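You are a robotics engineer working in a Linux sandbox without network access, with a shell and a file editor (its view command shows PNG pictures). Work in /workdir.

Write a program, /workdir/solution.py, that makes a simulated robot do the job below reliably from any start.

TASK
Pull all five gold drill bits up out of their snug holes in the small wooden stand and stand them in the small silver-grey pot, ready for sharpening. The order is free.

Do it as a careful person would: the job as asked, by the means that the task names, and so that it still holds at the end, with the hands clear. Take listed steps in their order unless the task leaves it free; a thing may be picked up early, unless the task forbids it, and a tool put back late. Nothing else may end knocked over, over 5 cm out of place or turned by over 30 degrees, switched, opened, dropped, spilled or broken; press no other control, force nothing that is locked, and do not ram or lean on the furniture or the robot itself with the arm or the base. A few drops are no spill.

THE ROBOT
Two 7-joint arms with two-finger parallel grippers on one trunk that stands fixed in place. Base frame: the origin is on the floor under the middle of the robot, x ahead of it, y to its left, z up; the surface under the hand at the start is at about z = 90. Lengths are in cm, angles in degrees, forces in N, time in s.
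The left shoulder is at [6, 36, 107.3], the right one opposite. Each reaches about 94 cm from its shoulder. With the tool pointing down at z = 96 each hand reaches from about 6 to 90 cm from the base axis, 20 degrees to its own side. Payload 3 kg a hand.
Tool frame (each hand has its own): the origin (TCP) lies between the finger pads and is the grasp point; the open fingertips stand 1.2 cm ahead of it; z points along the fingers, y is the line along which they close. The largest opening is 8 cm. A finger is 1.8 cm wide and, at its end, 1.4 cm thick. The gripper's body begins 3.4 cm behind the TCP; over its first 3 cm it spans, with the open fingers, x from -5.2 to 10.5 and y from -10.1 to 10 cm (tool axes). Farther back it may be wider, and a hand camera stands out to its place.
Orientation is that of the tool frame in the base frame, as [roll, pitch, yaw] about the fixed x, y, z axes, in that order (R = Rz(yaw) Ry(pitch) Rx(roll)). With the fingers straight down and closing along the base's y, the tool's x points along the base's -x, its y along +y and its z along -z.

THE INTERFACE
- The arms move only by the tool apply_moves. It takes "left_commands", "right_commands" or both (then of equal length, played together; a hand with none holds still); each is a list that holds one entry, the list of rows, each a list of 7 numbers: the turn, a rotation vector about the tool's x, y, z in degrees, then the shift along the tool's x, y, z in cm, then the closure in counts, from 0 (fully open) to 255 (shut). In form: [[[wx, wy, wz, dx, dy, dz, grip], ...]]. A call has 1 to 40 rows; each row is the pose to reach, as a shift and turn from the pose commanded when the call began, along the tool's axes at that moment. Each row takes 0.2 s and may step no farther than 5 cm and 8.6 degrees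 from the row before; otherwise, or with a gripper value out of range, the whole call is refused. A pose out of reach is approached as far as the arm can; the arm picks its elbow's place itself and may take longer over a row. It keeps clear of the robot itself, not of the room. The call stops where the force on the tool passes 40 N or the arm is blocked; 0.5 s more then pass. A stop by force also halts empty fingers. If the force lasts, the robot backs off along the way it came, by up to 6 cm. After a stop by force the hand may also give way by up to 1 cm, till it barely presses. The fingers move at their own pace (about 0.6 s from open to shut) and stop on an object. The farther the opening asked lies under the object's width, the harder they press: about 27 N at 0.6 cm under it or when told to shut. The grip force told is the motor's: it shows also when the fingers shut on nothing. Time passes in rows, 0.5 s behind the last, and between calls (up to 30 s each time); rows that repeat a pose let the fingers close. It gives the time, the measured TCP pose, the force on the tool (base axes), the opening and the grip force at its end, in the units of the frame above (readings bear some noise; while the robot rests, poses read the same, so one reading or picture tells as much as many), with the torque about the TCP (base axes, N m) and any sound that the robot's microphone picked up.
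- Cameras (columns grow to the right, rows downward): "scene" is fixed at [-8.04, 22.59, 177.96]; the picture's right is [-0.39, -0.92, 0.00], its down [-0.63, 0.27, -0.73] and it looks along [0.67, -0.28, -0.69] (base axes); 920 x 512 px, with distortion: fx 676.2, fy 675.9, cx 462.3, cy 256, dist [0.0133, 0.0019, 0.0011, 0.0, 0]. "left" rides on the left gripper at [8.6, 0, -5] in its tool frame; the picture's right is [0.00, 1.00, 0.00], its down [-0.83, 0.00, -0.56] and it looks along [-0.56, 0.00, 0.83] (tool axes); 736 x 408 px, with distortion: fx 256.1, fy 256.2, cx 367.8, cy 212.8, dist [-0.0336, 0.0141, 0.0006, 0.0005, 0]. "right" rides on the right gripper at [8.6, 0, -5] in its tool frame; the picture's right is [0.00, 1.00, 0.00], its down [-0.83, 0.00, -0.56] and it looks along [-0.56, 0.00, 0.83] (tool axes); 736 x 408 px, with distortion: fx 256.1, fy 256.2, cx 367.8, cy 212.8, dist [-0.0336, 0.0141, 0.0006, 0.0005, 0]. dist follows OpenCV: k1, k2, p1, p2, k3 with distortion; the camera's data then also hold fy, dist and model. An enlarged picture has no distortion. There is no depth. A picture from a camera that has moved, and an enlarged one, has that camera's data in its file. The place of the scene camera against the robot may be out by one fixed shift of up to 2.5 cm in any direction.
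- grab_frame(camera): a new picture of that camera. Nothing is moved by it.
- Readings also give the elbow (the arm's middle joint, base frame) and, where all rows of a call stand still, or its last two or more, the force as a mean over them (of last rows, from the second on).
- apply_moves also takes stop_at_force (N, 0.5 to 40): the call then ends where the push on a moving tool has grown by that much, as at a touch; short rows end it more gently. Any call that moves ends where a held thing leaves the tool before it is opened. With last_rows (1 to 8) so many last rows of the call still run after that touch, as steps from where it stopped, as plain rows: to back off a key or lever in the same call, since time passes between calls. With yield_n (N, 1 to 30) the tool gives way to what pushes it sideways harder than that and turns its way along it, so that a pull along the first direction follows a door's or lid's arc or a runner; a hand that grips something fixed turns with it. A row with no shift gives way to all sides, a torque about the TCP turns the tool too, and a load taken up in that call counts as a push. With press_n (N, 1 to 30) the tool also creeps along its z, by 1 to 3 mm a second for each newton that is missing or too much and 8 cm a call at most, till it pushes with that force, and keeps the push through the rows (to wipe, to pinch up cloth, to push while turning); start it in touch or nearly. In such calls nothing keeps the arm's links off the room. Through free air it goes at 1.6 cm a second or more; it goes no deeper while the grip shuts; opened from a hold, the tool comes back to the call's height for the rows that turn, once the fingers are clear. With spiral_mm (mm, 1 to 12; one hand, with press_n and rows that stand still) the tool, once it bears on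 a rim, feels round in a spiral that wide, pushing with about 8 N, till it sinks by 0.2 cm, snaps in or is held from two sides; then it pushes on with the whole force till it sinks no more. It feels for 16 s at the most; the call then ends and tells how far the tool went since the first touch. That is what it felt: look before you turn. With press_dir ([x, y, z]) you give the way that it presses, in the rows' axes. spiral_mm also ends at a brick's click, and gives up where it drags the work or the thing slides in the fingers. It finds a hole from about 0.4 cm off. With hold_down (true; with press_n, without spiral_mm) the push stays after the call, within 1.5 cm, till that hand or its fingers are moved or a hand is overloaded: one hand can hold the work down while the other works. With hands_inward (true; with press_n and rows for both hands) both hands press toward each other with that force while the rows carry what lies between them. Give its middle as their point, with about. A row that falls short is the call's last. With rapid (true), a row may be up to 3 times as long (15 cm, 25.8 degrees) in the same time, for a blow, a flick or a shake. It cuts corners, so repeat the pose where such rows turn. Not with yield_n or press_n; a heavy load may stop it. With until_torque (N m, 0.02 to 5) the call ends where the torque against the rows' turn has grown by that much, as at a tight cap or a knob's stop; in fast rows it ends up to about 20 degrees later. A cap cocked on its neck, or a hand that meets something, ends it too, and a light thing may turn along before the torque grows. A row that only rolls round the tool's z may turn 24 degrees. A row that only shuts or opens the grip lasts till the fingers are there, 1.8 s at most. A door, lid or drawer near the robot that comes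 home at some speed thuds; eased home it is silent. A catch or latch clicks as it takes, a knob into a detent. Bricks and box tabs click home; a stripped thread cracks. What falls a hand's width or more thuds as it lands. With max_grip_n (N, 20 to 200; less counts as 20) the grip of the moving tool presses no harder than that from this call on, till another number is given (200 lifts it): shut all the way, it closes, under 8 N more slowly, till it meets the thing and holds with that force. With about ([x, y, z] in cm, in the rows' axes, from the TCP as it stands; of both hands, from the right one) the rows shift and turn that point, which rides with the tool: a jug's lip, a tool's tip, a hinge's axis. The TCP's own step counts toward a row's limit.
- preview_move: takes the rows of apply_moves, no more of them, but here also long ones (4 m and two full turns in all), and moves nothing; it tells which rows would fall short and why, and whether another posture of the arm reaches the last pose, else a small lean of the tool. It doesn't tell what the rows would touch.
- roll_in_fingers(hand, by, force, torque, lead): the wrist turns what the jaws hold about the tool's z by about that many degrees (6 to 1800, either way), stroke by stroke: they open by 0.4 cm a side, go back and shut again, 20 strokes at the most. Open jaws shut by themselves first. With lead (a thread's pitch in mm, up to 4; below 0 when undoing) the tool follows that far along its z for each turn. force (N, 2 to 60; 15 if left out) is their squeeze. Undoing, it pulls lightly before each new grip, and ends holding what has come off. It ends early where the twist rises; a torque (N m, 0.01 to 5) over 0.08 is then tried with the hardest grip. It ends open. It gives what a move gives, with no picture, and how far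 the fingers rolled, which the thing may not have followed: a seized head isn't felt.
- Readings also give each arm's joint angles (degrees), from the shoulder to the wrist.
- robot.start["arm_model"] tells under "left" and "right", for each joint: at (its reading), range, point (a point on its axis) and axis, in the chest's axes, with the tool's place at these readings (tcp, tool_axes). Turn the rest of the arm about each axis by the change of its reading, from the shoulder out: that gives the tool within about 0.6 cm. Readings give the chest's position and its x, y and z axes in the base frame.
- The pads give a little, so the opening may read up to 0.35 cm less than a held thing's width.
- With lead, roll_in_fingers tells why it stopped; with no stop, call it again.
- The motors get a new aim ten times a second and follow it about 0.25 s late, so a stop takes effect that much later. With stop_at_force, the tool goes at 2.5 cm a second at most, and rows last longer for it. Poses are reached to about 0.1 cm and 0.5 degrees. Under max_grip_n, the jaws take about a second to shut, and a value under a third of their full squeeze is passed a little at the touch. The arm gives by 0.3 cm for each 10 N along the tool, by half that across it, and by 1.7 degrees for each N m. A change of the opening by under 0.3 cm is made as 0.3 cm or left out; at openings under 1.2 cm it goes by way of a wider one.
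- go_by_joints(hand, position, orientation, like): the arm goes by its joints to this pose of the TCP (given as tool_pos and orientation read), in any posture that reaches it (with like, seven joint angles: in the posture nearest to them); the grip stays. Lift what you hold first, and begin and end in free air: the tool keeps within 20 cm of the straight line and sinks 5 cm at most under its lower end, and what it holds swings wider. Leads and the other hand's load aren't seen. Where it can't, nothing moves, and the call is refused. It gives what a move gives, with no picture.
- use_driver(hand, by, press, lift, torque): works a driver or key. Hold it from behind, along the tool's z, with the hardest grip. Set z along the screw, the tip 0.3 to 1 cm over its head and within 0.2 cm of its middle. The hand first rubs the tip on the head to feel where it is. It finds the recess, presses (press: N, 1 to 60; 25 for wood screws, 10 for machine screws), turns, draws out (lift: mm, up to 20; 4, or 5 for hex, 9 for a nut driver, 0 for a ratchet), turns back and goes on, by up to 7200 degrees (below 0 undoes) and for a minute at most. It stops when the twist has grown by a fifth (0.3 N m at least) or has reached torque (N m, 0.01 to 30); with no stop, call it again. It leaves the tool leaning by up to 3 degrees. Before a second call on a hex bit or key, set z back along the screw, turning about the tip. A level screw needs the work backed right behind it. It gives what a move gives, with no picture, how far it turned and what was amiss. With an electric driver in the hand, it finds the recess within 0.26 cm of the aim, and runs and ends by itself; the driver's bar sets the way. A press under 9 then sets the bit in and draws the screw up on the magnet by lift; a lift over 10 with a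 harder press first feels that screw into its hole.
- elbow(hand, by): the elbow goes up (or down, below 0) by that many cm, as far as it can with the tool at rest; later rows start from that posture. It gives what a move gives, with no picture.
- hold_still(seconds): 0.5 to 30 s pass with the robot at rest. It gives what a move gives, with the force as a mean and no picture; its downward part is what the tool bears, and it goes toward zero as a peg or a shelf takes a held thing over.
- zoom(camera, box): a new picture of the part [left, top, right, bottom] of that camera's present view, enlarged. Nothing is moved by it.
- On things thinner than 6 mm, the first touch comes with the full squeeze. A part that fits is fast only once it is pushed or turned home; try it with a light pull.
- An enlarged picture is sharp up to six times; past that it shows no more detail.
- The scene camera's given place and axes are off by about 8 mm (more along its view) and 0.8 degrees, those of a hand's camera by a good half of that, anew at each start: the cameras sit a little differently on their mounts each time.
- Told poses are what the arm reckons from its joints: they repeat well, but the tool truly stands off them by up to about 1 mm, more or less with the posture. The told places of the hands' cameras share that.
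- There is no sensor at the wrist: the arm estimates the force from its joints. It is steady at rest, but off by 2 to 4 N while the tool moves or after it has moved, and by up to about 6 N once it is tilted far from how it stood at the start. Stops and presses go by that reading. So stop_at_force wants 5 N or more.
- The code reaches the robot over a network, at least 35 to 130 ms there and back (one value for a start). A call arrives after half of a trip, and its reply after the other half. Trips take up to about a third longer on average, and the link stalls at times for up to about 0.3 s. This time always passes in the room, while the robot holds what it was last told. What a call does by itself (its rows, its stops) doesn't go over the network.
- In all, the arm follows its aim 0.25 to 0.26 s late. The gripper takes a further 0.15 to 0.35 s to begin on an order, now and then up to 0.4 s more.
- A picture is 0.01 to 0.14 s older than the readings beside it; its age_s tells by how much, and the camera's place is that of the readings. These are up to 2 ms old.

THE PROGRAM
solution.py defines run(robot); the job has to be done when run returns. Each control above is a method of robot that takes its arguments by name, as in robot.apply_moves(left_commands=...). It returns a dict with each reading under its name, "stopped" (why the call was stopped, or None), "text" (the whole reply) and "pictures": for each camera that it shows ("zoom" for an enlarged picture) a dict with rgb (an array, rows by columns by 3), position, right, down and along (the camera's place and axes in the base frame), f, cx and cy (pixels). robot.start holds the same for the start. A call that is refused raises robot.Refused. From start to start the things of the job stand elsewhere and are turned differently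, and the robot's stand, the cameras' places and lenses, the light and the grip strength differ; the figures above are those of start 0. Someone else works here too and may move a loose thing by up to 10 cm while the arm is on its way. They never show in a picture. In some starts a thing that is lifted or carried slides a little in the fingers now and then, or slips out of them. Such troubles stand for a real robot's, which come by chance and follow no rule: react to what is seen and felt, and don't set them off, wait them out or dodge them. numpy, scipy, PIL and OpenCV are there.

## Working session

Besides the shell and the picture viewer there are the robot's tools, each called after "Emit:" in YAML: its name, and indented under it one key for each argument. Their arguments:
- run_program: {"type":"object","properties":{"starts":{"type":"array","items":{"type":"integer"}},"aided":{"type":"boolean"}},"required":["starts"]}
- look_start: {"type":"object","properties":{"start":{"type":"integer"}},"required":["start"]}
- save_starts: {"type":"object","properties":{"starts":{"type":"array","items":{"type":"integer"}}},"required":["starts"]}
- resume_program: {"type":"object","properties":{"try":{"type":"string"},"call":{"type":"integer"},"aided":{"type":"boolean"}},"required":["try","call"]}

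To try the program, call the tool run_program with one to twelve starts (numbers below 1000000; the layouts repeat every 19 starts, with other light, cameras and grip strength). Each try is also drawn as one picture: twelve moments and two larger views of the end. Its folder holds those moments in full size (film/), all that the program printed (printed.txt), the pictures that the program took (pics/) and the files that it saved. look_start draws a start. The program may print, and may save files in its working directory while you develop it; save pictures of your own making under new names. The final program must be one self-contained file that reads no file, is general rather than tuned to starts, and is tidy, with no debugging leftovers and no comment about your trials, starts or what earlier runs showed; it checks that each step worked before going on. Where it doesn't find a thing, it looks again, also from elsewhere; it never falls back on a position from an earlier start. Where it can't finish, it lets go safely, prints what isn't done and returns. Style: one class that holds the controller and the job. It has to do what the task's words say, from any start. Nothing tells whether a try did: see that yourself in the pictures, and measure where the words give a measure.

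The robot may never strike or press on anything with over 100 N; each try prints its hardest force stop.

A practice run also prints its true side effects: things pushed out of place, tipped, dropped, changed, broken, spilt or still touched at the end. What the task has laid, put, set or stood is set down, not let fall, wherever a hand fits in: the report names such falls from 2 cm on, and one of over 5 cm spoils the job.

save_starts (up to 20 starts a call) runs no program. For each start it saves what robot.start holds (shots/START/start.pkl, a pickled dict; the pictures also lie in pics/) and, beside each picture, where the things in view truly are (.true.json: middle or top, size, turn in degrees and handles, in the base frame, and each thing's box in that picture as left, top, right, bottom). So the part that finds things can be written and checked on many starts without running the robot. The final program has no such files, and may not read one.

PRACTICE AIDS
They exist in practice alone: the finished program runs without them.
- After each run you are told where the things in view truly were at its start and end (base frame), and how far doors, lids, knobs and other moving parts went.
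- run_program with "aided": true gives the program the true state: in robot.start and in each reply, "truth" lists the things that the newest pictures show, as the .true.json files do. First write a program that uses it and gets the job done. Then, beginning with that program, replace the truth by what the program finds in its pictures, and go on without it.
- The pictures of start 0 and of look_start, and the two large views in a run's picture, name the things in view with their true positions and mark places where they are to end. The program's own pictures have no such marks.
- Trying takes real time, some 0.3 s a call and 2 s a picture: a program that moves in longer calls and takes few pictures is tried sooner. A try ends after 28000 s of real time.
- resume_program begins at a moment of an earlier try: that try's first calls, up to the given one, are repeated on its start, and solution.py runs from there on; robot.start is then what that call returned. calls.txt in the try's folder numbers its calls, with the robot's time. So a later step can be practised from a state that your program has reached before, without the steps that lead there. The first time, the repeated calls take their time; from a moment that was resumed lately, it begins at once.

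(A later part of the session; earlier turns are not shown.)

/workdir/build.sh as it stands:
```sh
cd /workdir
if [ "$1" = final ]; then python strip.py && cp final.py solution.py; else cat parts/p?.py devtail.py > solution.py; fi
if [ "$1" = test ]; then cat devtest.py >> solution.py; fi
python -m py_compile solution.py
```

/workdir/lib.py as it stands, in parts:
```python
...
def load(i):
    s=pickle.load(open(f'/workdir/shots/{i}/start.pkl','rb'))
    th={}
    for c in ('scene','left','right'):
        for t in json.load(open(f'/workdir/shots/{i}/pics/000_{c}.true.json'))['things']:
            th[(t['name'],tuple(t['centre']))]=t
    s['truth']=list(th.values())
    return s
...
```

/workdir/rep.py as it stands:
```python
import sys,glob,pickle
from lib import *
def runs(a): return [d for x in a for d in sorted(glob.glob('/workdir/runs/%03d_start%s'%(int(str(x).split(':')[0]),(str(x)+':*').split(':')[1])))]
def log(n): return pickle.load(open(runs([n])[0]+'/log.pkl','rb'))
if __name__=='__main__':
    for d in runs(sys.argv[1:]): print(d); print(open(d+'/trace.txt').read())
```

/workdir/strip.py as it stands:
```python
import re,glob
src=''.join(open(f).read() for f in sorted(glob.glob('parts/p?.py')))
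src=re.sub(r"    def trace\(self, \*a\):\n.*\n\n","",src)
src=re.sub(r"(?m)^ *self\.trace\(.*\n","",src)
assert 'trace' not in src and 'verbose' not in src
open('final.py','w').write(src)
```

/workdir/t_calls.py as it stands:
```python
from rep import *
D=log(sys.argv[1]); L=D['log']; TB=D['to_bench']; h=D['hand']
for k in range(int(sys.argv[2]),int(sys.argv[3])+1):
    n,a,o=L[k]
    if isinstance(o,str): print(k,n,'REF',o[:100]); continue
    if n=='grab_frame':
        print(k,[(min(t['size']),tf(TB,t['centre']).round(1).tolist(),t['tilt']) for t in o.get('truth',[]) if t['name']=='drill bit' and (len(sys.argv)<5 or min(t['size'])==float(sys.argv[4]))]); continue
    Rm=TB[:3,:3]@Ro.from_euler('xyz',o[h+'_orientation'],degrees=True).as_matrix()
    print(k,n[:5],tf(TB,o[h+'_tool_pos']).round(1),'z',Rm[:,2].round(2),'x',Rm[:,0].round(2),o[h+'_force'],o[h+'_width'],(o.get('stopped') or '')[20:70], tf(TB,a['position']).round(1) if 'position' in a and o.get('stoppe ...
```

```bash
cd /workdir && cat devtest.py && cat devtail.py | head -60 && sh build.sh test && cat t_scan.py
```

```text
_take = BitMover.take
def _take_drop(s, bit):
    first = "dropped" not in bit and bit["where"] == "stand"
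    _take(s, bit)
    if first and bit["post"] in _DROPS:
        bit["dropped"] = True
        rng = np.random.default_rng(int(abs(s.bench_place[:2]).sum() * 10) + bit["post"] + _SEED)
        plan = s.plan_standing(bit, bit["in_hand"]); route = s.find_route(plan["posture"], 3.0)
        qs = np.vstack([np.linspace(a, b, 10) for a, b in zip([s.joints()] + route, route)])
        s.travel(qs[int(len(qs) * rng.uniform(0.15, 0.85))])
        s.trace("FORCED DROP at", s.tool()[:3, 3])
        s.robot.apply_moves(**{s.hand + "_commands": [[[0, 0, 0, 0, 0, 0, 190]] * 4 + [[0, 0, 0, 0, 0, 0, 255]] * 4]})
        s.play(np.zeros((3, 6)))
BitMover.take = _take_drop
_DROPS, _SEED = (3, 1), 0
_take2 = BitMover.take
def _take_move(s, bit):
    _take2(s, bit)
    if bit["post"] in _MOVES and "moved" not in bit:
        bit["moved"] = True
        rng = np.random.default_rng(int(abs(s.bench_place[:2]).sum() * 10) + bit["post"] + _SEED)
        while True:
            a = rng.uniform(0, 6.28); p = s.pot + rng.uniform(1.5, 10) * np.array([np.cos(a), np.sin(a)])
            if s.distance(np.array([[*p, 97], [*p, 104.]]), s.room_map).min() > 4.5: break
        s.trace("FORCED MOVE", s.pot, p); s.set_pot(p)
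BitMover.take = _take_move
_MOVES = (4, 1)
_DROPS, _SEED = (2,), 5
_MOVES = ()
_pt = BitMover.plan_transfer
def _pt2(s, bit):
    if _PUSH and bit["where"] == "bench" and "pushed" not in bit:
        bit["pushed"] = True; return None
    return _pt(s, bit)
BitMover.plan_transfer = _pt2
_PUSH = False


import pickle as _pk, time as _tm, traceback as _tb
class _Proxy:
    def __init__(s, r): s.r = r; s.start = r.start; s.Refused = r.Refused; s.log = [("start", {}, r.start)]
    def __getattr__(s, n):
        def f(**k):
            try: o = getattr(s.r, n)(**k)
            except s.r.Refused as e:
                s.log.append((n, k, str(e))); raise
            s.log.append((n, k, o))
            if o.get("stopped") and "stop_at_force" not in k: print(len(s.log) - 1, "STOP", n, o["stopped"], file=_F)
            return o
        return f
def _fmt(x):
    try: return x if isinstance(x, str) else np.round(np.asarray(x, float), 2)
    except Exception: return str(x)
def run(robot):
    global _F
    _F = open("trace.txt", "w"); p = _Proxy(robot); np.set_printoptions(precision=2, suppress=True, linewidth=200)
    BitMover.trace = lambda s, *a: print(len(p.log) - 1, "%.0f" % s.reading["time"], *map(_fmt, a), file=_F, flush=True)
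    b = BitMover(p)
    try: b.run()
    except Exception:
        t = _tb.format_exc(); print(t, file=_F); print("CRASH", " | ".join(l.strip() for l in t.splitlines()[-4:])[-300:])
    finally:
        print("t=%.0f cpu=%.0f calls=%d" % (b.reading["time"], _tm.process_time(), len(p.log)))
        _pk.dump(dict(log=p.log, to_bench=b.to_bench, mounts=b.mounts, hand=b.hand), open("log.pkl", "wb")); _F.close()
import sys,glob,pickle,re,numpy as np
for d in sorted(glob.glob('runs/%03d_*'%int(sys.argv[1]))):
    L=pickle.load(open(d+'/log.pkl','rb'))['log']; ev=[]
    for k,(n,a,o) in enumerate(L):
        if isinstance(o,str) or n=='grab_frame': continue
        ev+=['%d %s'%(k,l[:70]) for l in o.get('text','').splitlines() if re.search('leant|thud|sound|heard',l)]
    T=open(d+'/trace.txt').read().splitlines()
    downs={}
    for l in T:
        p=l.split()
        if p[2]=='grip': g=p[0]
        if p[2]=='down': downs[g]=p[4]
    print(d[5:],list(downs.values()),[l[:60] for l in T if 'STOP' in l and 'held thing' not in l],ev)
```

Emit:
run_program:
  starts: [181,182,183,184,185,186]
  aided: true

```text
start 181: the program ran to its end; ended at 573 s after 334 calls; force stops 0; side effects: none; picture: runs/036_start181/film.png
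truly, at the start (base frame, cm): drill bit middle [75.6, 65.8, 97.5], turned -45.0 degrees; brush pot middle [52.2, 25.7, 94.3], turned 132.0 degrees; drill bit middle [73.5, 67.9, 97.1], turned -45.0 degrees; drill bit middle [71.4, 70.0, 96.7], turned -45.0 degrees; drill bit middle [69.3, 72.2, 96.3], turned -45.0 degrees; drill bit middle [67.1, 74.3, 95.9], turned -45.0 degrees; sisal buffing wheel middle [43.1, 55.9, 106.0], turned to 0.0 degrees (shut 0.0, open 360.0); chuck guard middle [68.8, 26.5, 127.3], turned to 0.0 degrees (shut 0.0, open 100.0); drill press chuck middle [70.7, 28.3, 125.9], turned to 0.0 degrees (shut 0.0, open 360.0); door knob middle [30.4, 44.6, 92.4], turned -45.0 degrees; plain steel plate middle [40.3, 37.5, 90.5], turned -48.0 degrees; drilled steel plate middle [75.7, 0.7, 90.5], turned -48.0 degrees
truly, at the end (base frame, cm): drill bit middle [50.6, 25.5, 96.9], turned -21.0 degrees; brush pot middle [52.2, 25.7, 94.3], turned 132.0 degrees; drill bit middle [52.6, 24.5, 96.4], turned 15.0 degrees; drill bit middle [11.7, -13.6, 5.0], turned -52.0 degrees; drill bit middle [53.3, 26.1, 95.6], turned -123.0 degrees; drill bit middle [52.1, 26.9, 95.3], turned -11.0 degrees; chuck guard middle [68.8, 26.5, 127.3], turned to 0.0 degrees (shut 0.0, open 100.0); drill press quill middle [70.7, 28.3, 136.0], slid to -0.0 (shut -0.1, open 6.2); drill press chuck middle [70.7, 28.3, 125.9], turned to 0.0 degrees (shut 0.0, open 360.0)
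truly, parts that move: sisal buffing wheel turns from 0 (shut) to 360 (open) degrees: 0 at the start, 0 to 0 on the way, 0 at the end; chuck guard turns from 0 (shut) to 100 (open) degrees: 0 at the start, 0 to 0 on the way, 0 at the end; drill press chuck turns from 0 (shut) to 360 (open) degrees: 0 at the start, 0 to 0 on the way, 0 at the end; buffing machine switch turns from 0 (shut) to 50 (open) degrees: -0 at the start, -0 to -0 on the way, -0 at the end; cotton buffing wheel turns from 0 (shut) to 360 (open) degrees: 0 at the start, 0 to 0 on the way, 0 at the end; drill press quill slides from -1 (shut) to 62 (open) mm: -0 at the start, -0 to -0 on the way, -0 at the end
Trouble: a bit slipped out of the fingers
Trouble: a dropped bit is not to be seen
Trouble: a dropped bit is not to be seen
Trouble: a dropped bit is not to be seen
Not done: the 8 mm bit was not found again.
t=573 cpu=129 calls=335

start 182: the program ran to its end; ended at 421 s after 202 calls; force stops 0; side effects: none; picture: runs/036_start182/film.png
truly, at the start (base frame, cm): drill bit middle [75.0, 18.0, 97.5], turned -90.0 degrees; brush pot middle [27.8, 13.5, 94.3], turned -89.0 degrees; drill bit middle [75.0, 21.0, 97.1], turned -90.0 degrees; drill bit middle [75.0, 24.0, 96.7], turned -90.0 degrees; drill bit middle [75.0, 27.0, 96.3], turned -90.0 degrees; drill bit middle [75.0, 30.0, 95.9], turned -90.0 degrees; sisal buffing wheel middle [45.0, 34.0, 106.0], turned to 0.0 degrees (shut 0.0, open 360.0); spray can middle [83.0, -37.0, 100.0], turned -90.0 degrees; oil bottle middle [75.0, -27.0, 98.5], turned -90.0 degrees; tapper slider middle [42.0, -48.0, 115.6], slid to 0.04 (shut 0.0, open 4.1); tapper crank middle [43.0, -52.5, 120.0], turned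 to 0.0 degrees (shut 0.0, open 360.0); door knob middle [28.0, 35.0, 92.4], turned -90.0 degrees; buffing machine switch middle [36.4, 55.0, 95.2], turned to -0.0 degrees (shut 0.0, open 50.0); plain steel plate middle [30.0, 23.0, 90.5], turned -93.0 degrees; drill press chuck middle [45.0, -5.0, 125.9], turned to 0.0 degrees (shut 0.0, open 360.0); chuck guard middle [42.4, -4.9, 127.3], turned to 0.0 degrees (shut 0.0, open 100.0)
truly, at the end (base frame, cm): drill bit middle [26.5, 13.6, 97.1], turned -87.0 degrees; brush pot middle [27.8, 13.5, 94.3], turned -89.0 degrees; drill bit middle [27.6, 14.9, 96.7], turned -54.0 degrees; drill bit middle [26.9, 12.2, 96.3], turned 36.0 degrees; drill bit middle [29.3, 14.1, 95.9], turned -97.0 degrees; drill bit middle [28.9, 12.1, 95.5], turned -61.0 degrees; spray can middle [83.0, -37.0, 100.0], turned -90.0 degrees; oil bottle middle [75.0, -27.0, 98.5], turned -90.0 degrees; chuck guard middle [42.4, -4.9, 127.3], turned to 0.0 degrees (shut 0.0, open 100.0); sisal buffing wheel middle [45.0, 34.0, 106.0], turned to 0.0 degrees (shut 0.0, open 360.0); tapper slider middle [42.0, -48.0, 115.6], slid to 0.04 (shut 0.0, open 4.1); tapper crank middle [43.0, -52.5, 120.0], turned to 0.0 degrees (shut 0.0, open 360.0); plain steel plate middle [30.0, 23.0, 90.5], turned -93.0 degrees; door knob middle [28.0, 35.0, 92.4], turned -90.0 degrees; aluminum strip middle [67.8, -70.6, 90.1], turned -10.0 degrees
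truly, parts that move: sisal buffing wheel turns from 0 (shut) to 360 (open) degrees: 0 at the start, 0 to 0 on the way, 0 at the end; tapper slider slides from 0 (shut) to 41 (open) mm: 0.4 at the start, 0.4 to 0.4 on the way, 0.4 at the end; tapper crank turns from 0 (shut) to 360 (open) degrees: 0 at the start, 0 to 0 on the way, 0 at the end; buffing machine switch turns from 0 (shut) to 50 (open) degrees: -0 at the start, -0 to -0 on the way, -0 at the end; drill press chuck turns from 0 (shut) to 360 (open) degrees: 0 at the start, 0 to 0 on the way, 0 at the end; chuck guard turns from 0 (shut) to 100 (open) degrees: 0 at the start, 0 to 0 on the way, 0 at the end; drill press quill slides from -1 (shut) to 62 (open) mm: -0 at the start, -0 to -0 on the way, -0 at the end; cotton buffing wheel turns from 0 (shut) to 360 (open) degrees: 0 at the start, 0 to 0 on the way, 0 at the end
Trouble: a bit slipped out of the fingers
Trouble: there is no free way for the arm
Trouble: there is no free way for the arm
Trouble: there is no free way for the arm
Done: all five bits stand in the pot.
t=421 cpu=121 calls=203

start 183: the program ran to its end; ended at 368 s after 192 calls; force stops 0; side effects: none; picture: runs/036_start183/film.png
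truly, at the start (base frame, cm): drill bit middle [-2.0, -105.0, 97.5], turned 180.0 degrees; brush pot middle [21.6, -80.5, 94.3], turned -165.0 degrees; drill bit middle [1.0, -105.0, 97.1], turned 180.0 degrees; drill bit middle [4.0, -105.0, 96.7], turned 180.0 degrees; drill bit middle [7.0, -105.0, 96.3], turned 180.0 degrees; drill bit middle [10.0, -105.0, 95.9], turned 180.0 degrees; sisal buffing wheel middle [14.0, -75.0, 106.0], turned to 0.0 degrees (shut 0.0, open 360.0); drill press chuck middle [-25.0, -75.0, 125.9], turned to 0.0 degrees (shut 0.0, open 360.0); chuck guard middle [-25.0, -72.4, 127.3], turned to 0.0 degrees (shut 0.0, open 100.0); drill press quill middle [-25.0, -75.0, 136.0], slid to -0.0 (shut -0.1, open 6.2); door knob middle [15.0, -58.0, 92.4], turned 180.0 degrees; plain steel plate middle [3.0, -60.0, 90.5], turned 176.0 degrees; buffing machine switch middle [35.0, -66.4, 95.2], turned to -0.0 degrees (shut 0.0, open 50.0)
truly, at the end (base frame, cm): drill bit middle [23.2, -80.5, 96.9], turned -133.0 degrees; brush pot middle [21.5, -80.5, 94.3], turned -165.0 degrees; drill bit middle [20.1, -80.6, 96.7], turned 98.0 degrees; drill bit middle [24.2, -78.2, 90.4], turned -166.0 degrees; drill bit middle [21.9, -81.6, 95.6], turned 110.0 degrees; drill bit middle [20.8, -82.0, 95.5], turned 95.0 degrees; sisal buffing wheel middle [14.0, -75.0, 106.0], turned to 0.0 degrees (shut 0.0, open 360.0); compound box middle [37.0, -100.0, 92.0], turned -172.0 degrees; cotton buffing wheel middle [56.0, -75.0, 106.0], turned to 0.0 degrees (shut 0.0, open 360.0); buffing machine switch middle [35.0, -66.4, 95.2], turned to -0.0 degrees (shut 0.0, open 50.0)
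truly, parts that move: sisal buffing wheel turns from 0 (shut) to 360 (open) degrees: 0 at the start, 0 to 0 on the way, 0 at the end; drill press chuck turns from 0 (shut) to 360 (open) degrees: 0 at the start, 0 to 0 on the way, 0 at the end; chuck guard turns from 0 (shut) to 100 (open) degrees: 0 at the start, 0 to 0 on the way, 0 at the end; drill press quill slides from -1 (shut) to 62 (open) mm: -0 at the start, -0 to -0 on the way, -0 at the end; buffing machine switch turns from 0 (shut) to 50 (open) degrees: -0 at the start, -0 to -0 on the way, -0 at the end; cotton buffing wheel turns from 0 (shut) to 360 (open) degrees: 0 at the start, 0 to 0 on the way, 0 at the end; wire wheel turns from 0 (shut) to 360 (open) degrees: 0 at the start, 0 to 0 on the way, 0 at the end
Trouble: a bit slipped out of the fingers
Trouble: there is no free way for the arm
Not sure: the 8 mm bit is not on the bench, but can't be made out in the pot.
t=368 cpu=114 calls=193

start 184: the program ran to its end; ended at 534 s after 256 calls; force stops 0; side effects: none; picture: runs/036_start184/film.png
truly, at the start (base frame, cm): drill bit middle [75.6, 58.7, 97.5], turned -45.0 degrees; brush pot middle [42.3, 43.8, 94.3], turned -82.0 degrees; drill bit middle [73.5, 60.8, 97.1], turned -45.0 degrees; drill bit middle [71.4, 63.0, 96.7], turned -45.0 degrees; drill bit middle [69.3, 65.1, 96.3], turned -45.0 degrees; drill bit middle [67.1, 67.2, 95.9], turned -45.0 degrees; sisal buffing wheel middle [43.1, 48.8, 106.0], turned to 0.0 degrees (shut 0.0, open 360.0); chuck guard middle [68.8, 19.4, 127.3], turned to 0.0 degrees (shut 0.0, open 100.0); drill press chuck middle [70.7, 21.2, 125.9], turned to 0.0 degrees (shut 0.0, open 360.0); door knob middle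 [30.4, 37.5, 92.4], turned -45.0 degrees; plain steel plate middle [40.3, 30.4, 90.5], turned -48.0 degrees; compound box middle [44.5, 82.7, 92.0], turned -37.0 degrees
truly, at the end (base frame, cm): drill bit middle [41.5, 42.4, 96.8], turned 128.0 degrees; brush pot middle [42.3, 43.8, 94.3], turned -82.0 degrees; drill bit middle [42.5, 42.2, 96.6], turned 157.0 degrees; drill bit middle [43.8, 43.9, 96.3], turned -104.0 degrees; drill bit middle [43.0, 43.3, 95.5], turned -87.0 degrees; drill bit middle [44.3, 43.4, 95.5], turned 80.0 degrees; drill press chuck middle [70.7, 21.2, 125.9], turned to 0.0 degrees (shut 0.0, open 360.0); chuck guard middle [68.8, 19.4, 127.3], turned to 0.0 degrees (shut 0.0, open 100.0); sisal buffing wheel middle [43.1, 48.8, 106.0], turned to 0.0 degrees (shut 0.0, open 360.0); plain steel plate middle [40.3, 30.4, 90.5], turned -48.0 degrees
truly, parts that move: sisal buffing wheel turns from 0 (shut) to 360 (open) degrees: 0 at the start, 0 to 0 on the way, 0 at the end; chuck guard turns from 0 (shut) to 100 (open) degrees: 0 at the start, 0 to 0 on the way, 0 at the end; drill press chuck turns from 0 (shut) to 360 (open) degrees: 0 at the start, 0 to 0 on the way, 0 at the end; buffing machine switch turns from 0 (shut) to 50 (open) degrees: -0 at the start, -0 to -0 on the way, -0 at the end
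Trouble: a bit slipped out of the fingers
Trouble: the hand found no room to take a bit to the pot
Trouble: a bit could not be stood in the pot
Done: all five bits stand in the pot.
t=534 cpu=145 calls=257

start 185: the program ran to its end; ended at 355 s after 185 calls; force stops 0; side effects: none; picture: runs/036_start185/film.png
truly, at the start (base frame, cm): drill bit middle [75.0, -22.0, 97.5], turned -90.0 degrees; brush pot middle [50.8, 1.6, 94.3], turned -51.0 degrees; drill bit middle [75.0, -19.0, 97.1], turned -90.0 degrees; drill bit middle [75.0, -16.0, 96.7], turned -90.0 degrees; drill bit middle [75.0, -13.0, 96.3], turned -90.0 degrees; drill bit middle [75.0, -10.0, 95.9], turned -90.0 degrees; drill press chuck middle [45.0, -45.0, 125.9], turned to 0.0 degrees (shut 0.0, open 360.0); chuck guard middle [42.4, -44.9, 127.3], turned to 0.0 degrees (shut 0.0, open 100.0); sisal buffing wheel middle [45.0, -6.0, 106.0], turned to 0.0 degrees (shut 0.0, open 360.0); cotton buffing wheel middle [45.0, 36.0, 106.0], turned to 0.0 degrees (shut 0.0, open 360.0); buffing machine switch middle [36.4, 15.0, 95.2], turned to -0.0 degrees (shut 0.0, open 50.0); compound box middle [70.0, 17.0, 92.0], turned -82.0 degrees; plain steel plate middle [30.0, -17.0, 90.5], turned -94.0 degrees; door knob middle [28.0, -5.0, 92.4], turned -90.0 degrees
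truly, at the end (base frame, cm): drill bit middle [52.0, 0.3, 96.9], turned -179.0 degrees; brush pot middle [50.8, 1.6, 94.3], turned -51.0 degrees; drill bit middle [50.8, 0.0, 96.5], turned -180.0 degrees; drill bit middle [49.8, 0.5, 96.0], turned -115.0 degrees; drill bit middle [50.9, 2.3, 95.5], turned 91.0 degrees; drill bit middle [49.7, 2.1, 95.3], turned -32.0 degrees; cotton buffing wheel middle [45.0, 36.0, 106.0], turned to 0.0 degrees (shut 0.0, open 360.0); sisal buffing wheel middle [45.0, -6.0, 106.0], turned to 0.0 degrees (shut 0.0, open 360.0); buffing machine switch middle [36.4, 15.0, 95.2], turned to -0.0 degrees (shut 0.0, open 50.0); shop rag middle [73.0, 45.0, 90.3], its own corners [[65.4, 50.4, 90.1], [65.4, 49.8, 90.3], [65.8, 49.9, 90.4], [66.1, 50.3, 90.6]], 27% lying open; door knob middle [28.0, -5.0, 92.4], turned -90.0 degrees; compound box middle [70.0, 17.0, 92.0], turned -82.0 degrees
truly, parts that move: drill press chuck turns from 0 (shut) to 360 (open) degrees: 0 at the start, 0 to 0 on the way, 0 at the end; chuck guard turns from 0 (shut) to 100 (open) degrees: 0 at the start, 0 to 0 on the way, 0 at the end; sisal buffing wheel turns from 0 (shut) to 360 (open) degrees: 0 at the start, 0 to 0 on the way, 0 at the end; cotton buffing wheel turns from 0 (shut) to 360 (open) degrees: 0 at the start, 0 to 0 on the way, 0 at the end; buffing machine switch turns from 0 (shut) to 50 (open) degrees: -0 at the start, -0 to -0 on the way, -0 at the end; wire wheel turns from 0 (shut) to 360 (open) degrees: 0 at the start, 0 to 0 on the way, 0 at the end
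Trouble: a bit slipped out of the fingers
Done: all five bits stand in the pot.
t=354 cpu=89 calls=186

start 186: the program ran to its end; ended at 533 s after 283 calls; force stops 0; side effects: none; picture: runs/036_start186/film.png
truly, at the start (base frame, cm): drill bit middle [54.4, 79.9, 97.5], turned -45.0 degrees; brush pot middle [17.4, 69.4, 94.3], turned 105.0 degrees; drill bit middle [52.3, 82.0, 97.1], turned -45.0 degrees; drill bit middle [50.2, 84.2, 96.7], turned -45.0 degrees; drill bit middle [48.0, 86.3, 96.3], turned -45.0 degrees; drill bit middle [45.9, 88.4, 95.9], turned -45.0 degrees; drill press chuck middle [49.5, 42.4, 125.9], turned to 0.0 degrees (shut 0.0, open 360.0); chuck guard middle [47.6, 40.6, 127.3], turned to 0.0 degrees (shut 0.0, open 100.0); drill press switch middle [44.1, 37.0, 144.2], turned to -0.0 degrees (shut 0.0, open 50.0); sisal buffing wheel middle [21.9, 70.0, 106.0], turned to 0.0 degrees (shut 0.0, open 360.0); tapper slider middle [77.8, 10.0, 115.6], slid to 0.04 (shut 0.0, open 4.1); tapper spindle middle [78.5, 10.6, 115.1], slid to 0.0 (shut 0.0, open 1.2); tapper crank middle [81.7, 7.5, 120.0], turned to 0.0 degrees (shut 0.0, open 360.0); plain steel plate middle [19.1, 51.6, 90.5], turned -48.0 degrees; drilled steel plate middle [54.4, 14.9, 90.5], turned -48.0 degrees; door knob middle [9.2, 58.7, 92.4], turned -45.0 degrees
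truly, at the end (base frame, cm): drill bit middle [15.4, 68.6, 98.6], turned -44.0 degrees; brush pot middle [17.4, 69.4, 94.3], turned 105.0 degrees; drill bit middle [15.3, 69.3, 97.5], turned -75.0 degrees; drill bit middle [16.3, 69.5, 95.9], turned 47.0 degrees; drill bit middle [17.4, 70.4, 95.6], turned 160.0 degrees; drill bit middle [18.2, 70.2, 95.3], turned -70.0 degrees; sisal buffing wheel middle [21.9, 70.0, 106.0], turned to 0.0 degrees (shut 0.0, open 360.0); tapper slider middle [77.8, 10.0, 115.6], slid to 0.04 (shut 0.0, open 4.1); tapper spindle middle [78.5, 10.6, 115.1], slid to 0.0 (shut 0.0, open 1.2); cotton buffing wheel middle [-7.8, 99.7, 106.0], turned to 0.0 degrees (shut 0.0, open 360.0); buffing machine switch middle [0.9, 78.7, 95.2], turned to -0.0 degrees (shut 0.0, open 50.0); chuck guard middle [47.6, 40.6, 127.3], turned to 0.0 degrees (shut 0.0, open 100.0); drill press switch middle [44.1, 37.0, 144.2], turned to -0.0 degrees (shut 0.0, open 50.0); tapper crank middle [81.7, 7.5, 120.0], turned to 0.0 degrees (shut 0.0, open 360.0); drill press chuck middle [49.5, 42.4, 125.9], turned to 0.0 degrees (shut 0.0, open 360.0); drill press quill middle [49.5, 42.4, 136.0], slid to -0.0 (shut -0.1, open 6.2)
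truly, parts that move: drill press chuck turns from 0 (shut) to 360 (open) degrees: 0 at the start, 0 to 0 on the way, 0 at the end; chuck guard turns from 0 (shut) to 100 (open) degrees: 0 at the start, 0 to 0 on the way, 0 at the end; drill press switch turns from 0 (shut) to 50 (open) degrees: -0 at the start, -0 to -0 on the way, -0 at the end; sisal buffing wheel turns from 0 (shut) to 360 (open) degrees: 0 at the start, 0 to 0 on the way, 0 at the end; tapper slider slides from 0 (shut) to 41 (open) mm: 0.4 at the start, 0.4 to 0.4 on the way, 0.4 at the end; tapper spindle slides from 0 (shut) to 12 (open) mm: 0 at the start, 0 to 0 on the way, 0 at the end; tapper crank turns from 0 (shut) to 360 (open) degrees: 0 at the start, 0 to 0 on the way, 0 at the end; drill press quill slides from -1 (shut) to 62 (open) mm: -0 at the start, -0 to -0 on the way, -0 at the end
Trouble: a bit slipped out of the fingers
Trouble: the hand found no room to take a bit to the pot
Trouble: a bit could not be stood in the pot
Trouble: a bit slipped out of the fingers
Trouble: a bit slipped out of the fingers
Done: all five bits stand in the pot.
t=533 cpu=120 calls=284
```

```bash
cd /workdir && python t_scan.py 36; cat runs/036_start183/trace.txt | cut -c1-220 | tail -60
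```

```text
036_start181 ['0.0', '0.05', '0.24', '0.14'] [] ['91 heard: thud, thud, thud']
036_start182 ['0.04', '0.06', '-0.05', '0.0', '1.49'] [] ['90 heard: thud']
036_start183 ['0.03', '0.04', '0.02', '0.13'] [] ['66 heard: thud']
036_start184 ['-0.02', '0.92', '1.12', '0.06', '0.04'] [] ['94 heard: thud']
036_start185 ['0.01', '2.93', '0.51', '1.61', '3.59'] [] []
036_start186 ['3.86', '3.5', '3.51', '3.56', '3.88'] ['143 STOP apply_moves stopped in row 3 (left hand): it sank a'] ['88 heard: thud, thud']
106 195 look 6.25 [-14.66  17.27 116.45]
108 199 look 6.12 [-12.35  21.27 112.72]
110 201 look 0.31 [ -1.29  10.06 112.62]
112 204 look 2.38 [-31.25  -9.18 112.03]
116 212 look 0.84 [ -3.74  23.7  114.57]
119 216 look 6.27 [ -6.58  -6.34 110.98]
121 220 look 4.16 [ -5.51 -15.09 115.3 ]
123 223 look 0.89 [-48.2  -37.1  106.46]
124 243 look 0.48 [-17.47  18.48 115.9 ]
127 247 pot_in [-24.71  17.6 ] [-24.7   17.61] 1.36 [-24.71  17.61] 1.36
127 247 look 0.3 [-20.9   16.41 115.05]
130 250 pot_in [-24.71  17.6 ] [-24.6   17.57] 1.26 [-24.6   17.57] 1.26
130 250 potted [0.1  0.2  0.37] [0.67 0.77 0.7 ] [-23.21  17.93 -23.62  18.04 -23.13  16.94]
130 250 plan [-0.  -0.  11.8] 0.72 6.66 [-1.9  -1.06  3.06 -4.37  2.93  1.6 ]
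130 250 plan [-4.99 -0.   10.69] 0.41 5.71 [-1.24 -0.95  3.01 -2.7   1.66  1.13]
130 250 plan [ 4.99 -0.   10.69] 0.65 7.44 [-1.7  -0.39  2.33  1.69 -2.69 -3.74]
130 250 plan [-8.34 -0.    8.34] 0.46 5.66 [-1.58 -1.01  2.35 -4.76  1.73 -0.63]
130 250 plan [ 8.34 -0.    8.34] 2.05 6.12 [-1.5  -1.3   1.36  1.1  -1.54 -0.31]
130 250 plan [-10.69  -0.     4.99] 0.51 2.48 [ 0.55 -2.16  0.18 -0.35  1.63 -0.08]
135 271 grip 1.0 0.78 [-0.8 -3.   1.1] [  0.03  -2.93 102.64]
136 273 standing 2.44 [ 0.37 -1.95 -0.33 -0.13  1.63 -0.19]
136 273 look 1.14 [-16.41  17.52 114.46]
139 278 pot_in [-24.68  17.59] [-24.63  17.66] 1.12 [-24.63  17.66] 1.12
144 286 down 0.0 3.83 [-0.9 -2.3 -1.7]
146 287 pot_in [-24.68  17.59] [-24.49  17.58] 0.61 [-25.29  16.41] 0.57
146 287 down 0.0 2.42 [-1.4 -1.9 -1.1]
148 289 pot_in [-24.68  17.59] [-24.58  17.56] 0.96 [-24.58  17.56] 0.96
148 289 down 0.0 1.26 [-1.  -2.3 -1.5]
150 290 pot_in [-24.68  17.59] [-24.56  17.54] 1.23 [-24.56  17.54] 1.19
150 290 down 0.0 0.02 [-0.8 -1.3 -0.9]
152 296 look 0.44 [-13.87  21.76 112.56]
154 298 pot_in [-24.68  17.59] [-24.69  17.58] 1.31 [-24.69  17.58] 1.3
154 298 look 0.5 [-15.01  18.   109.09]
157 301 pot_in [-24.68  17.59] [-24.72  17.67] 1.32 [-24.72  17.67] 1.32
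157 301 potted [0.78 0.02 0.25 0.27] [0.84 0.5  0.67 0.66] [-24.5   16.13 -23.24  17.96 -23.65  18.07 -23.16  16.97]
157 301 plan [-0.  -0.  12.6] 1.15 10.53 [-1.59  0.06  2.84  0.93 -2.99 -0.83]
157 301 plan [-5.32 -0.   11.42] 0.71 6.94 [-1.58 -0.43  2.22  1.42  0.2  -1.07]
157 301 plan [ 5.32 -0.   11.42] 0.53 8.19 [-1.48 -0.1   3.06  2.53 -2.78 -0.82]
157 301 plan [-8.91 -0.    8.91] 0.46 11.73 [ 1.56 -1.82  2.11 -2.26  1.63 -0.04]
157 301 plan [ 8.91 -0.    8.91] 0.89 12.46 [ 0.67 -0.74  0.58 -0.65 -1.5  -0.44]
157 301 plan [-11.42  -0.     5.32] 0.57 10.05 [-0.53 -0.17  0.51 -0.27  1.62  3.91]
157 301 plan [-12.55  -0.     1.1 ] 2.26 10.27 [-0.03 -0.44  0.18  0.11  1.62 -0.42]
164 326 grip 1.0 0.99 [1.1 0.3 1.1] [  0.    -6.08 103.43]
165 328 standing 5.73 [-2.42 -0.64  1.94  1.24  0.28 -0.33]
168 333 pot_in [-24.7   17.62] [-24.57  17.47] 1.36 [-24.57  17.47] 1.36
172 341 pot_in [-24.7   17.62] [-24.65  17.37] 1.3 [-24.65  17.38] 1.3
172 341 down 0.0 3.64 [-0.9 -1.6 -0.5]
174 342 down 0.0 2.41 [-0.8 -0.9 -1.2]
176 344 down 0.0 1.1 [-1.3 -0.7 -0.8]
178 345 down 0.0 0.13 [ 0.2 -0.4  1.3]
180 351 look 0.29 [-18.9   16.94 114.03]
182 353 pot_in [-24.7   17.62] [-24.65  17.47] 1.28 [-24.65  17.47] 1.28
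182 353 look 0.39 [-17.16  16.27 111.19]
185 357 pot_in [-24.7   17.62] [-24.63  17.63] 1.36 [-24.63  17.63] 1.34
185 357 potted [0.12 0.75 0.06 0.54 0.46] [0.57 0.8  0.59 0.71 0.67] [-24.57  18.93 -24.44  16.1  -24.65  18.48 -23.59  18.04 -23.1   16.94]
185 357 look 0.44 [ -8.07  -3.69 117.33]
187 360 look 0.24 [ -7.03   8.17 114.45]
189 363 posts [0.02 0.03 0.03 0.02 0.02 0.02 0.02]
189 363 look 0.46 [-14.67  25.25 123.7 ]
192 368 pot_in [-24.64  17.59] [-24.74  17.48] 1.34 [-24.74  17.48] 1.34
```

View /workdir/runs/036_start183/film.png

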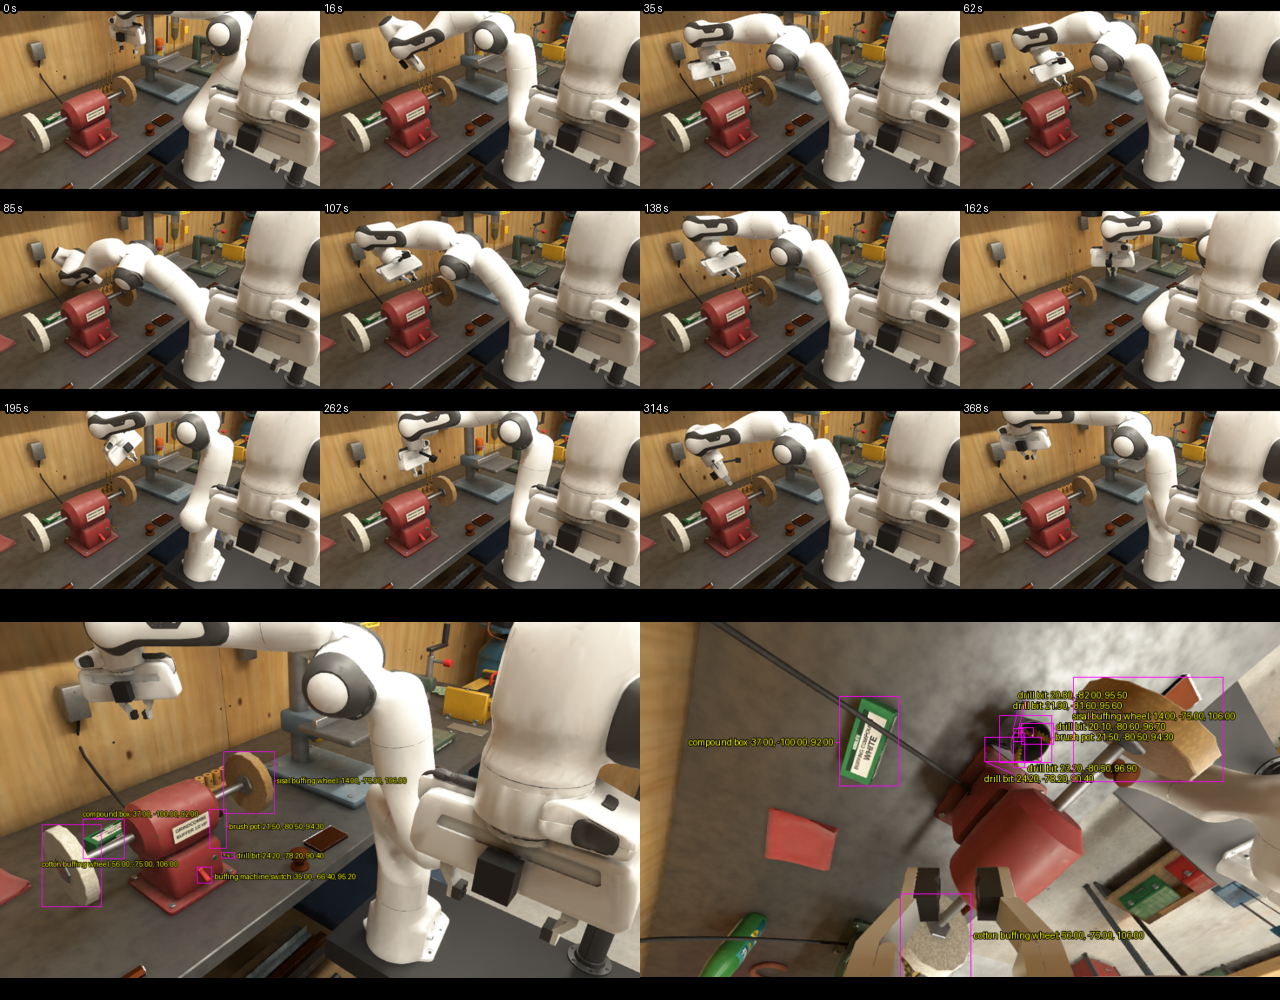

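View /workdir/runs/036_start186/film.png

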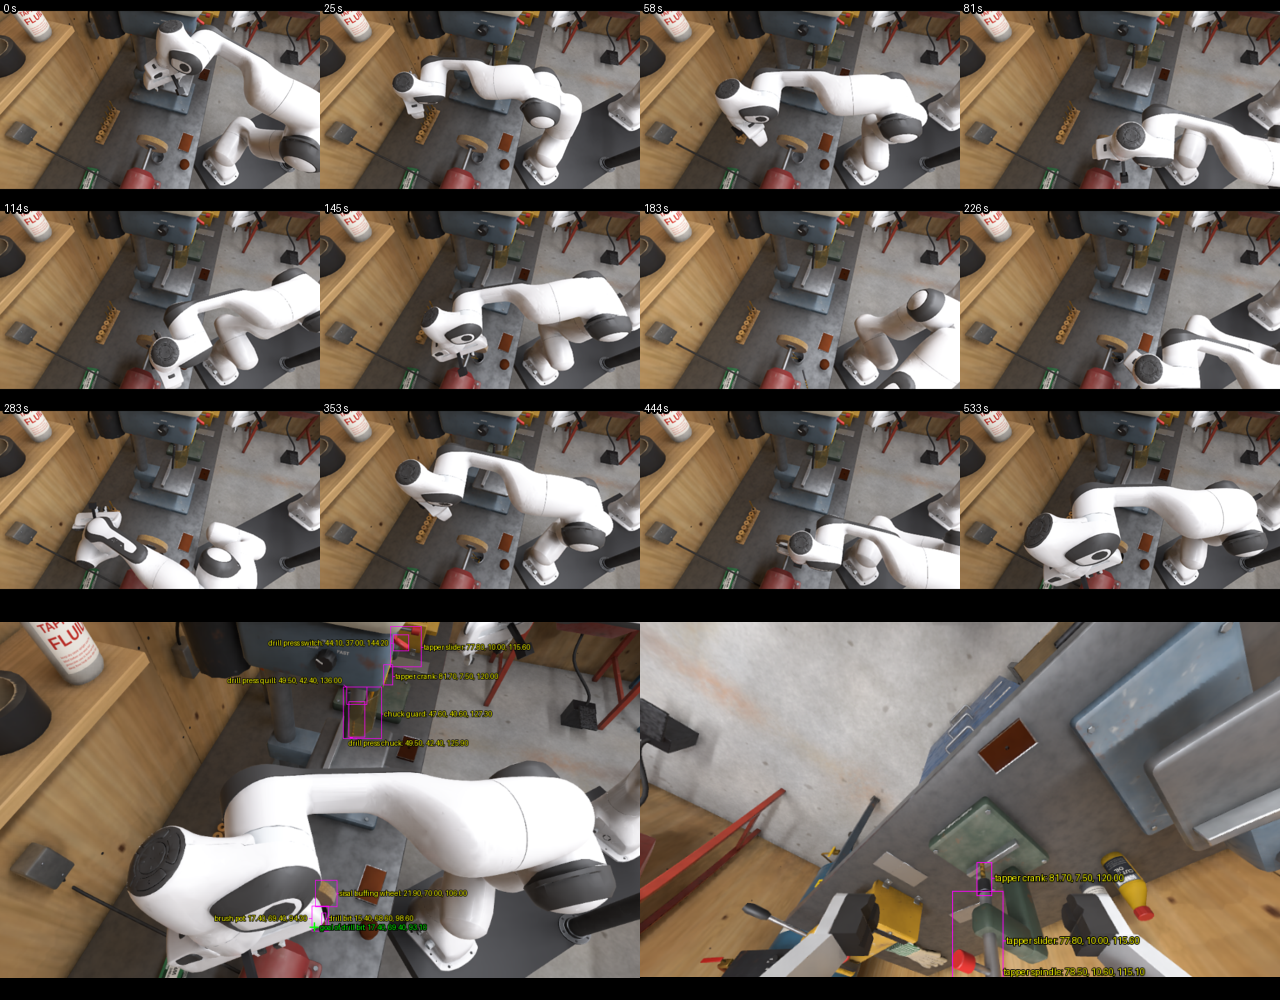

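```bash
cd /workdir && cat runs/036_start186/trace.txt | cut -c1-200 | grep -v " plan " | tail -95; ls runs/036_start186/pics | tail -12
```

```text
31 62 pot_in [-33.48  12.72] [-33.43  12.75] 1.4 [-33.44  12.74] 1.39
36 70 down 0.0 3.86 [0.7 2.1 1.9]
38 74 look 1.55 [-34.22  15.56 116.53]
42 79 pot_in [-33.48  12.72] [-33.5   12.72] 1.29 [-33.5   12.72] 1.29
42 79 look 1.35 [-35.17  14.73 115.95]
45 82 pot_in [-33.48  12.72] [-33.59  12.72] 1.2 [-33.59  12.72] 1.21
45 82 potted [0.59] [0.59] [-32.81  12.67]
50 101 grip 1.0 0.7 [1.  2.4 3.5] [ -0.03   3.   100.99]
51 104 standing 11.99 [-1.17 -1.82 -3.3   2.3  -3.2   3.73]
51 104 look 2.42 [-38.34  15.9  115.47]
55 110 pot_in [-33.55  12.71] [-33.41  12.71] 1.28 [-33.41  12.71] 1.28
61 120 down 0.0 7.31 [0.  1.7 1.2]
63 121 down 0.0 6.02 [0.5 2.3 2.4]
65 122 down 0.0 4.81 [-1.1  1.8  2.3]
67 123 down 0.0 3.5 [-0.2 -0.2  1.2]
69 128 look 1.27 [-33.88  17.84 114.09]
72 131 pot_in [-33.55  12.71] [-33.44  12.74] 1.43 [-33.44  12.74] 1.43
72 131 look 1.55 [-30.45  16.53 112.93]
75 135 pot_in [-33.55  12.71] [-33.46  12.63] 1.24 [-33.46  12.63] 1.24
75 135 potted [0.42 0.3 ] [0.69 0.49] [-32.92  12.95 -32.71  12.63]
83 158 grip 1.0 0.8 [0.7 1.1 2.9] [  0.     0.04 101.8 ]
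87 166 FORCED DROP at [-35.05  16.98 119.27]
90 171 look 0.57 [-42.55  16.66 118.43]
92 173 look 0.37 [-51.57  30.63 105.97]
95 177 look 0.44 [-48.06  30.71 106.91]
98 181 look 0.78 [-49.35  30.26 102.21]
100 183 loose [-37.1   16.7   90.37 -43.69  26.61  90.44] [0.88 0.91 0.91] [1.]
100 183 push 6.87 [ 1.   -2.55  0.03 -0.23 -0.54] [-6.66 -4.44  0.  ]
113 213 look 0.84 [-46.48  28.99 117.73]
116 216 look 0.31 [-50.86  23.23 109.18]
119 220 look 0.34 [-46.16  19.62 111.95]
122 224 look 0.62 [-49.78  21.44 108.81]
126 229 loose [-41.8   13.55  90.38 -48.92  23.09  90.41] [0.77 0.89 0.91] [1.01]
131 247 grip 1.0 0.62 [-1.3  1.3  2. ] [-48.17  22.14  91.42]
132 249 look 3.04 [-39.29  21.46 115.62]
136 255 standing 85.25 [-1.71  1.32 -0.04 -0.02  0.09 -0.61]
143 STOP apply_moves stopped in row 3 (left hand): it sank and bears again, or is held from two sides; the commanded pose is now the measured one
143 277 back [ 0.11  0.24 -4.13]
147 283 look 0.63 [ -6.05   1.57 113.05]
150 286 look 0.35 [ -2.8    6.84 111.24]
152 288 posts [1.   1.   0.98 0.02 0.03 0.03 0.02]
158 307 grip 1.0 0.8 [-1.3  0.3  1.6] [  0.02  -0.02 101.84]
159 310 standing 11.59 [-1.13 -1.4  -3.16  1.53 -3.11  3.64]
159 310 look 2.07 [-37.28  18.84 115.72]
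164 317 pot_in [-33.46  12.67] [-33.46  12.75] 1.42 [-33.46  12.75] 1.41
169 325 down 0.0 7.28 [-0.6  2.5  1.6]
171 326 down 0.0 6.06 [0.3 0.3 0.2]
173 327 down 0.0 4.71 [0.3 1.5 1.1]
175 328 down 0.0 3.51 [0.6 2.2 2.1]
177 333 look 1.38 [-40.06  20.72 113.34]
179 335 pot_in [-33.46  12.67] [-33.37  12.75] 1.33 [-33.37  12.75] 1.33
179 335 look 1.49 [-29.59  17.89 117.23]
182 339 pot_in [-33.46  12.67] [-33.53  12.74] 1.3 [-33.53  12.74] 1.31
182 339 potted [0.72 0.65 0.55] [0.74 0.84 0.69] [-34.25  13.39 -32.91  13.03 -32.7   12.71]
188 360 grip 1.0 0.9 [-0.8  0.3  3.4] [  0.05  -3.16 102.6 ]
189 STOP apply_moves stopped in row 6 (left hand): the held thing left the tool; the commanded pose is now the measured one
190 363 look 0.63 [ -5.87   1.05 112.57]
193 367 look 0.3 [-10.08  12.29 116.66]
195 369 posts [1.   1.   0.03 0.02 0.02 0.01 0.01]
200 388 grip 1.0 0.88 [0.6 0.9 1.6] [ -0.04  -2.96 102.57]
201 STOP apply_moves stopped in row 8 (left hand): the held thing left the tool; the commanded pose is now the measured one
202 391 look 0.47 [ -3.26  -3.52 110.79]
206 397 look 0.37 [ -7.59   4.46 115.94]
208 400 posts [1.   0.99 0.03 0.01 0.01 0.02 0.04]
215 421 grip 1.0 0.83 [-0.1  2.1  2. ] [ -0.03  -2.94 102.53]
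216 424 standing 13.86 [-2.3  -0.09 -0.68  0.95 -3.12  3.52]
216 424 look 2.14 [-37.62  17.28 116.61]
221 432 pot_in [-33.44  12.75] [-33.46  12.67] 1.22 [-33.46  12.67] 1.2
227 441 down 0.0 7.26 [-0.6  2.1  2.5]
229 443 down 0.0 6.01 [-2.3 -0.5  2.7]
231 444 down 0.0 4.72 [0.2 0.6 1.3]
233 445 down 0.0 3.56 [-0.3  1.1  1.9]
235 450 look 1.47 [-39.34  18.22 113.27]
238 453 pot_in [-33.44  12.75] [-33.41  12.74] 1.21 [-33.41  12.75] 1.23
238 453 look 1.44 [-35.23  15.79 114.31]
241 457 pot_in [-33.44  12.75] [-33.5   12.68] 1.09 [-33.5   12.68] 1.09
241 457 potted [0.58 0.56 0.41 0.51] [0.82 0.75 0.82 0.65] [-35.26  13.6  -34.34  13.76 -32.92  12.99 -32.7   12.66]
248 482 grip 1.0 0.99 [-1.1  0.3  4.3] [  0.08  -6.07 103.46]
249 485 standing 13.81 [-0.64 -2.27 -1.99  0.88 -3.04  4.79]
249 485 look 2.15 [-25.31  19.04 117.51]
254 493 pot_in [-33.45  12.71] [-33.6   12.67] 0.9 [-33.6   12.67] 0.89
261 504 down 0.0 7.65 [-0.3  1.3  2.9]
263 505 down 0.0 6.44 [-0.2 -0.5  2.4]
265 506 down 0.0 5.05 [-0.3  0.7  0.8]
267 508 down 0.0 3.88 [0.2 2.1 2.8]
269 513 look 1.4 [-37.48  16.25 113.9 ]
272 517 pot_in [-33.45  12.71] [-33.45  12.75] 0.98 [-33.45  12.75] 0.98
272 517 look 1.42 [-27.16  16.87 113.08]
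275 520 pot_in [-33.45  12.71] [-33.49  12.63] 1.21 [-33.49  12.63] 1.21
275 520 potted [0.31 0.45 0.35 0.42 0.38] [0.73 0.74 0.77 0.73 0.55] [-33.3   13.71 -34.51  13.02 -34.35  13.7  -32.93  12.93 -32.72  12.6 ]
275 520 look 0.71 [ -9.23   1.03 119.77]
278 527 look 0.47 [ -6.29   1.03 112.58]
281 531 posts [0.02 0.01 0.01 0.01 0.02 0.02 0.01]
281 531 look 1.02 [-30.48  25.99 128.09]
283 533 pot_in [-33.47  12.65] [-33.5  12.9] 0.89 [-33.49  12.9 ] 0.89
308_left.json
308_left.png
313_left.json
313_left.png
317_left.json
317_left.png
320_left.json
320_left.png
323_left.json
323_left.png
325_left.json
325_left.png
```

```bash
cd /workdir && cat > t_lastpics.py <<'E'
import sys,pickle,numpy as np,cv2
from PIL import Image
d=sys.argv[1]; ks=[int(a) for a in sys.argv[2:]]
L=pickle.load(open('runs/'+d+'/log.pkl','rb'))['log']
ims=[]
for k in ks:
    n,a,o=L[k]
    for c,p in o.get('pictures',{}).items():
        ims.append(np.array(p['rgb']))
        print(k,n,c,p['rgb'].shape)
H=max(i.shape[0] for i in ims);W=max(i.shape[1] for i in ims)
cols=2;rows=(len(ims)+1)//2
out=np.zeros((H*rows,W*cols,3),np.uint8)
for i,m in enumerate(ims): out[i//2*H:i//2*H+m.shape[0],i%2*W:i%2*W+m.shape[1]]=m
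Image.fromarray(out).save('/workdir/pics/last.png')
E
python t_calls.py 36:186 266 283 | cut -c1-160; python t_lastpics.py 036_start186 241 272 275 283
```

```text
266 apply [-36.7  13.3 106.6] z [ 0.17 -0.12 -0.98] x [ 0.11 -0.99  0.14] [0.2, 2.1, 2.8] 0.99  
267 [(1.0, [-35.7, 12.7, 100.8], 12), (0.9, [-35.4, 13.7, 97.6], 8), (0.8, [-34.1, 13.7, 95.9], 26), (0.7, [-32.7, 13.5, 95.6], 25), (0.6, [-32.3, 12.8, 95.3], 
268 apply [-36.7  13.3 106.6] z [ 0.17 -0.11 -0.98] x [ 0.1  -0.99  0.13] [0.0, 2.4, 3.5] 1.7  
269 apply [-38.7  14.9 117.9] z [ 0.18 -0.12 -0.98] x [ 0.1  -0.98  0.14] [0.0, 0.6, 0.4] 1.7  
270 go_by [-38.1  15.7 115.8] z [ 0.1  -0.1  -0.99] x [-0.6  -0.8   0.02] [0.1, 0.7, 3.4] 1.7  
271 go_by [-37.5  16.2 113.9] z [ 0.02 -0.07 -1.  ] x [-0.98 -0.2  -0.01] [0.0, -0.1, 2.9] 1.7  
272 [(1.0, [-35.4, 13.7, 98.6], 25), (0.9, [-35.0, 14.2, 97.5], 13), (0.8, [-34.1, 13.7, 95.9], 25), (0.7, [-32.7, 13.5, 95.6], 25), (0.6, [-32.3, 12.8, 95.3], 
273 go_by [-35.1  18.8 118.6] z [ 0.11 -0.07 -0.99] x [-0.99 -0.05 -0.1 ] [0.5, 0.4, 2.0] 1.7  
274 go_by [-27.1  16.9 113.1] z [-0.03 -0.03 -1.  ] x [-0.78  0.63  0.01] [-1.6, -1.3, 3.8] 1.7  
275 [(1.0, [-35.4, 13.7, 98.6], 25), (0.9, [-35.0, 14.2, 97.5], 13), (0.8, [-34.1, 13.7, 95.9], 25), (0.7, [-32.7, 13.5, 95.6], 25), (0.6, [-32.3, 12.8, 95.3], 
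276 go_by [-19.1  14.3 118.2] z [ 0.16  0.05 -0.99] x [-0.94  0.3  -0.14] [-0.8, 0.8, 3.0] 1.7  
277 go_by [ -9.3   1.  119.8] z [ 0.29 -0.05 -0.96] x [-0.9  -0.36 -0.26] [-1.2, 1.7, 2.4] 1.7  
278 [(1.0, [-35.4, 13.7, 98.6], 25), (0.9, [-35.0, 14.2, 97.5], 13), (0.8, [-34.1, 13.7, 95.9], 25), (0.7, [-32.7, 13.5, 95.6], 25), (0.6, [-32.3, 12.8, 95.3], 
279 go_by [ -7.6   1.1 116.3] z [ 0.15 -0.05 -0.99] x [-0.97  0.19 -0.16] [-0.4, 0.1, 3.4] 1.7  
280 go_by [ -6.3   1.1 112.6] z [ 0.02 -0.06 -1.  ] x [-0.75  0.66 -0.05] [-1.0, 0.3, 3.2] 1.7  
281 [(1.0, [-35.4, 13.7, 98.6], 25), (0.9, [-35.0, 14.2, 97.5], 13), (0.8, [-34.1, 13.7, 95.9], 25), (0.7, [-32.7, 13.5, 95.6], 25), (0.6, [-32.3, 12.8, 95.3], 
282 go_by [-30.6  26.1 128. ] z [-0.28  0.02 -0.96] x [-0.53  0.83  0.17] [-0.4, 1.4, 2.1] 1.7  
283 [(1.0, [-35.4, 13.7, 98.6], 25), (0.9, [-35.0, 14.2, 97.5], 13), (0.8, [-34.1, 13.7, 95.9], 25), (0.7, [-32.7, 13.5, 95.6], 25), (0.6, [-32.3, 12.8, 95.3], 
241 grab_frame left (408, 736, 3)
272 grab_frame left (408, 736, 3)
275 grab_frame left (408, 736, 3)
283 grab_frame left (408, 736, 3)
```

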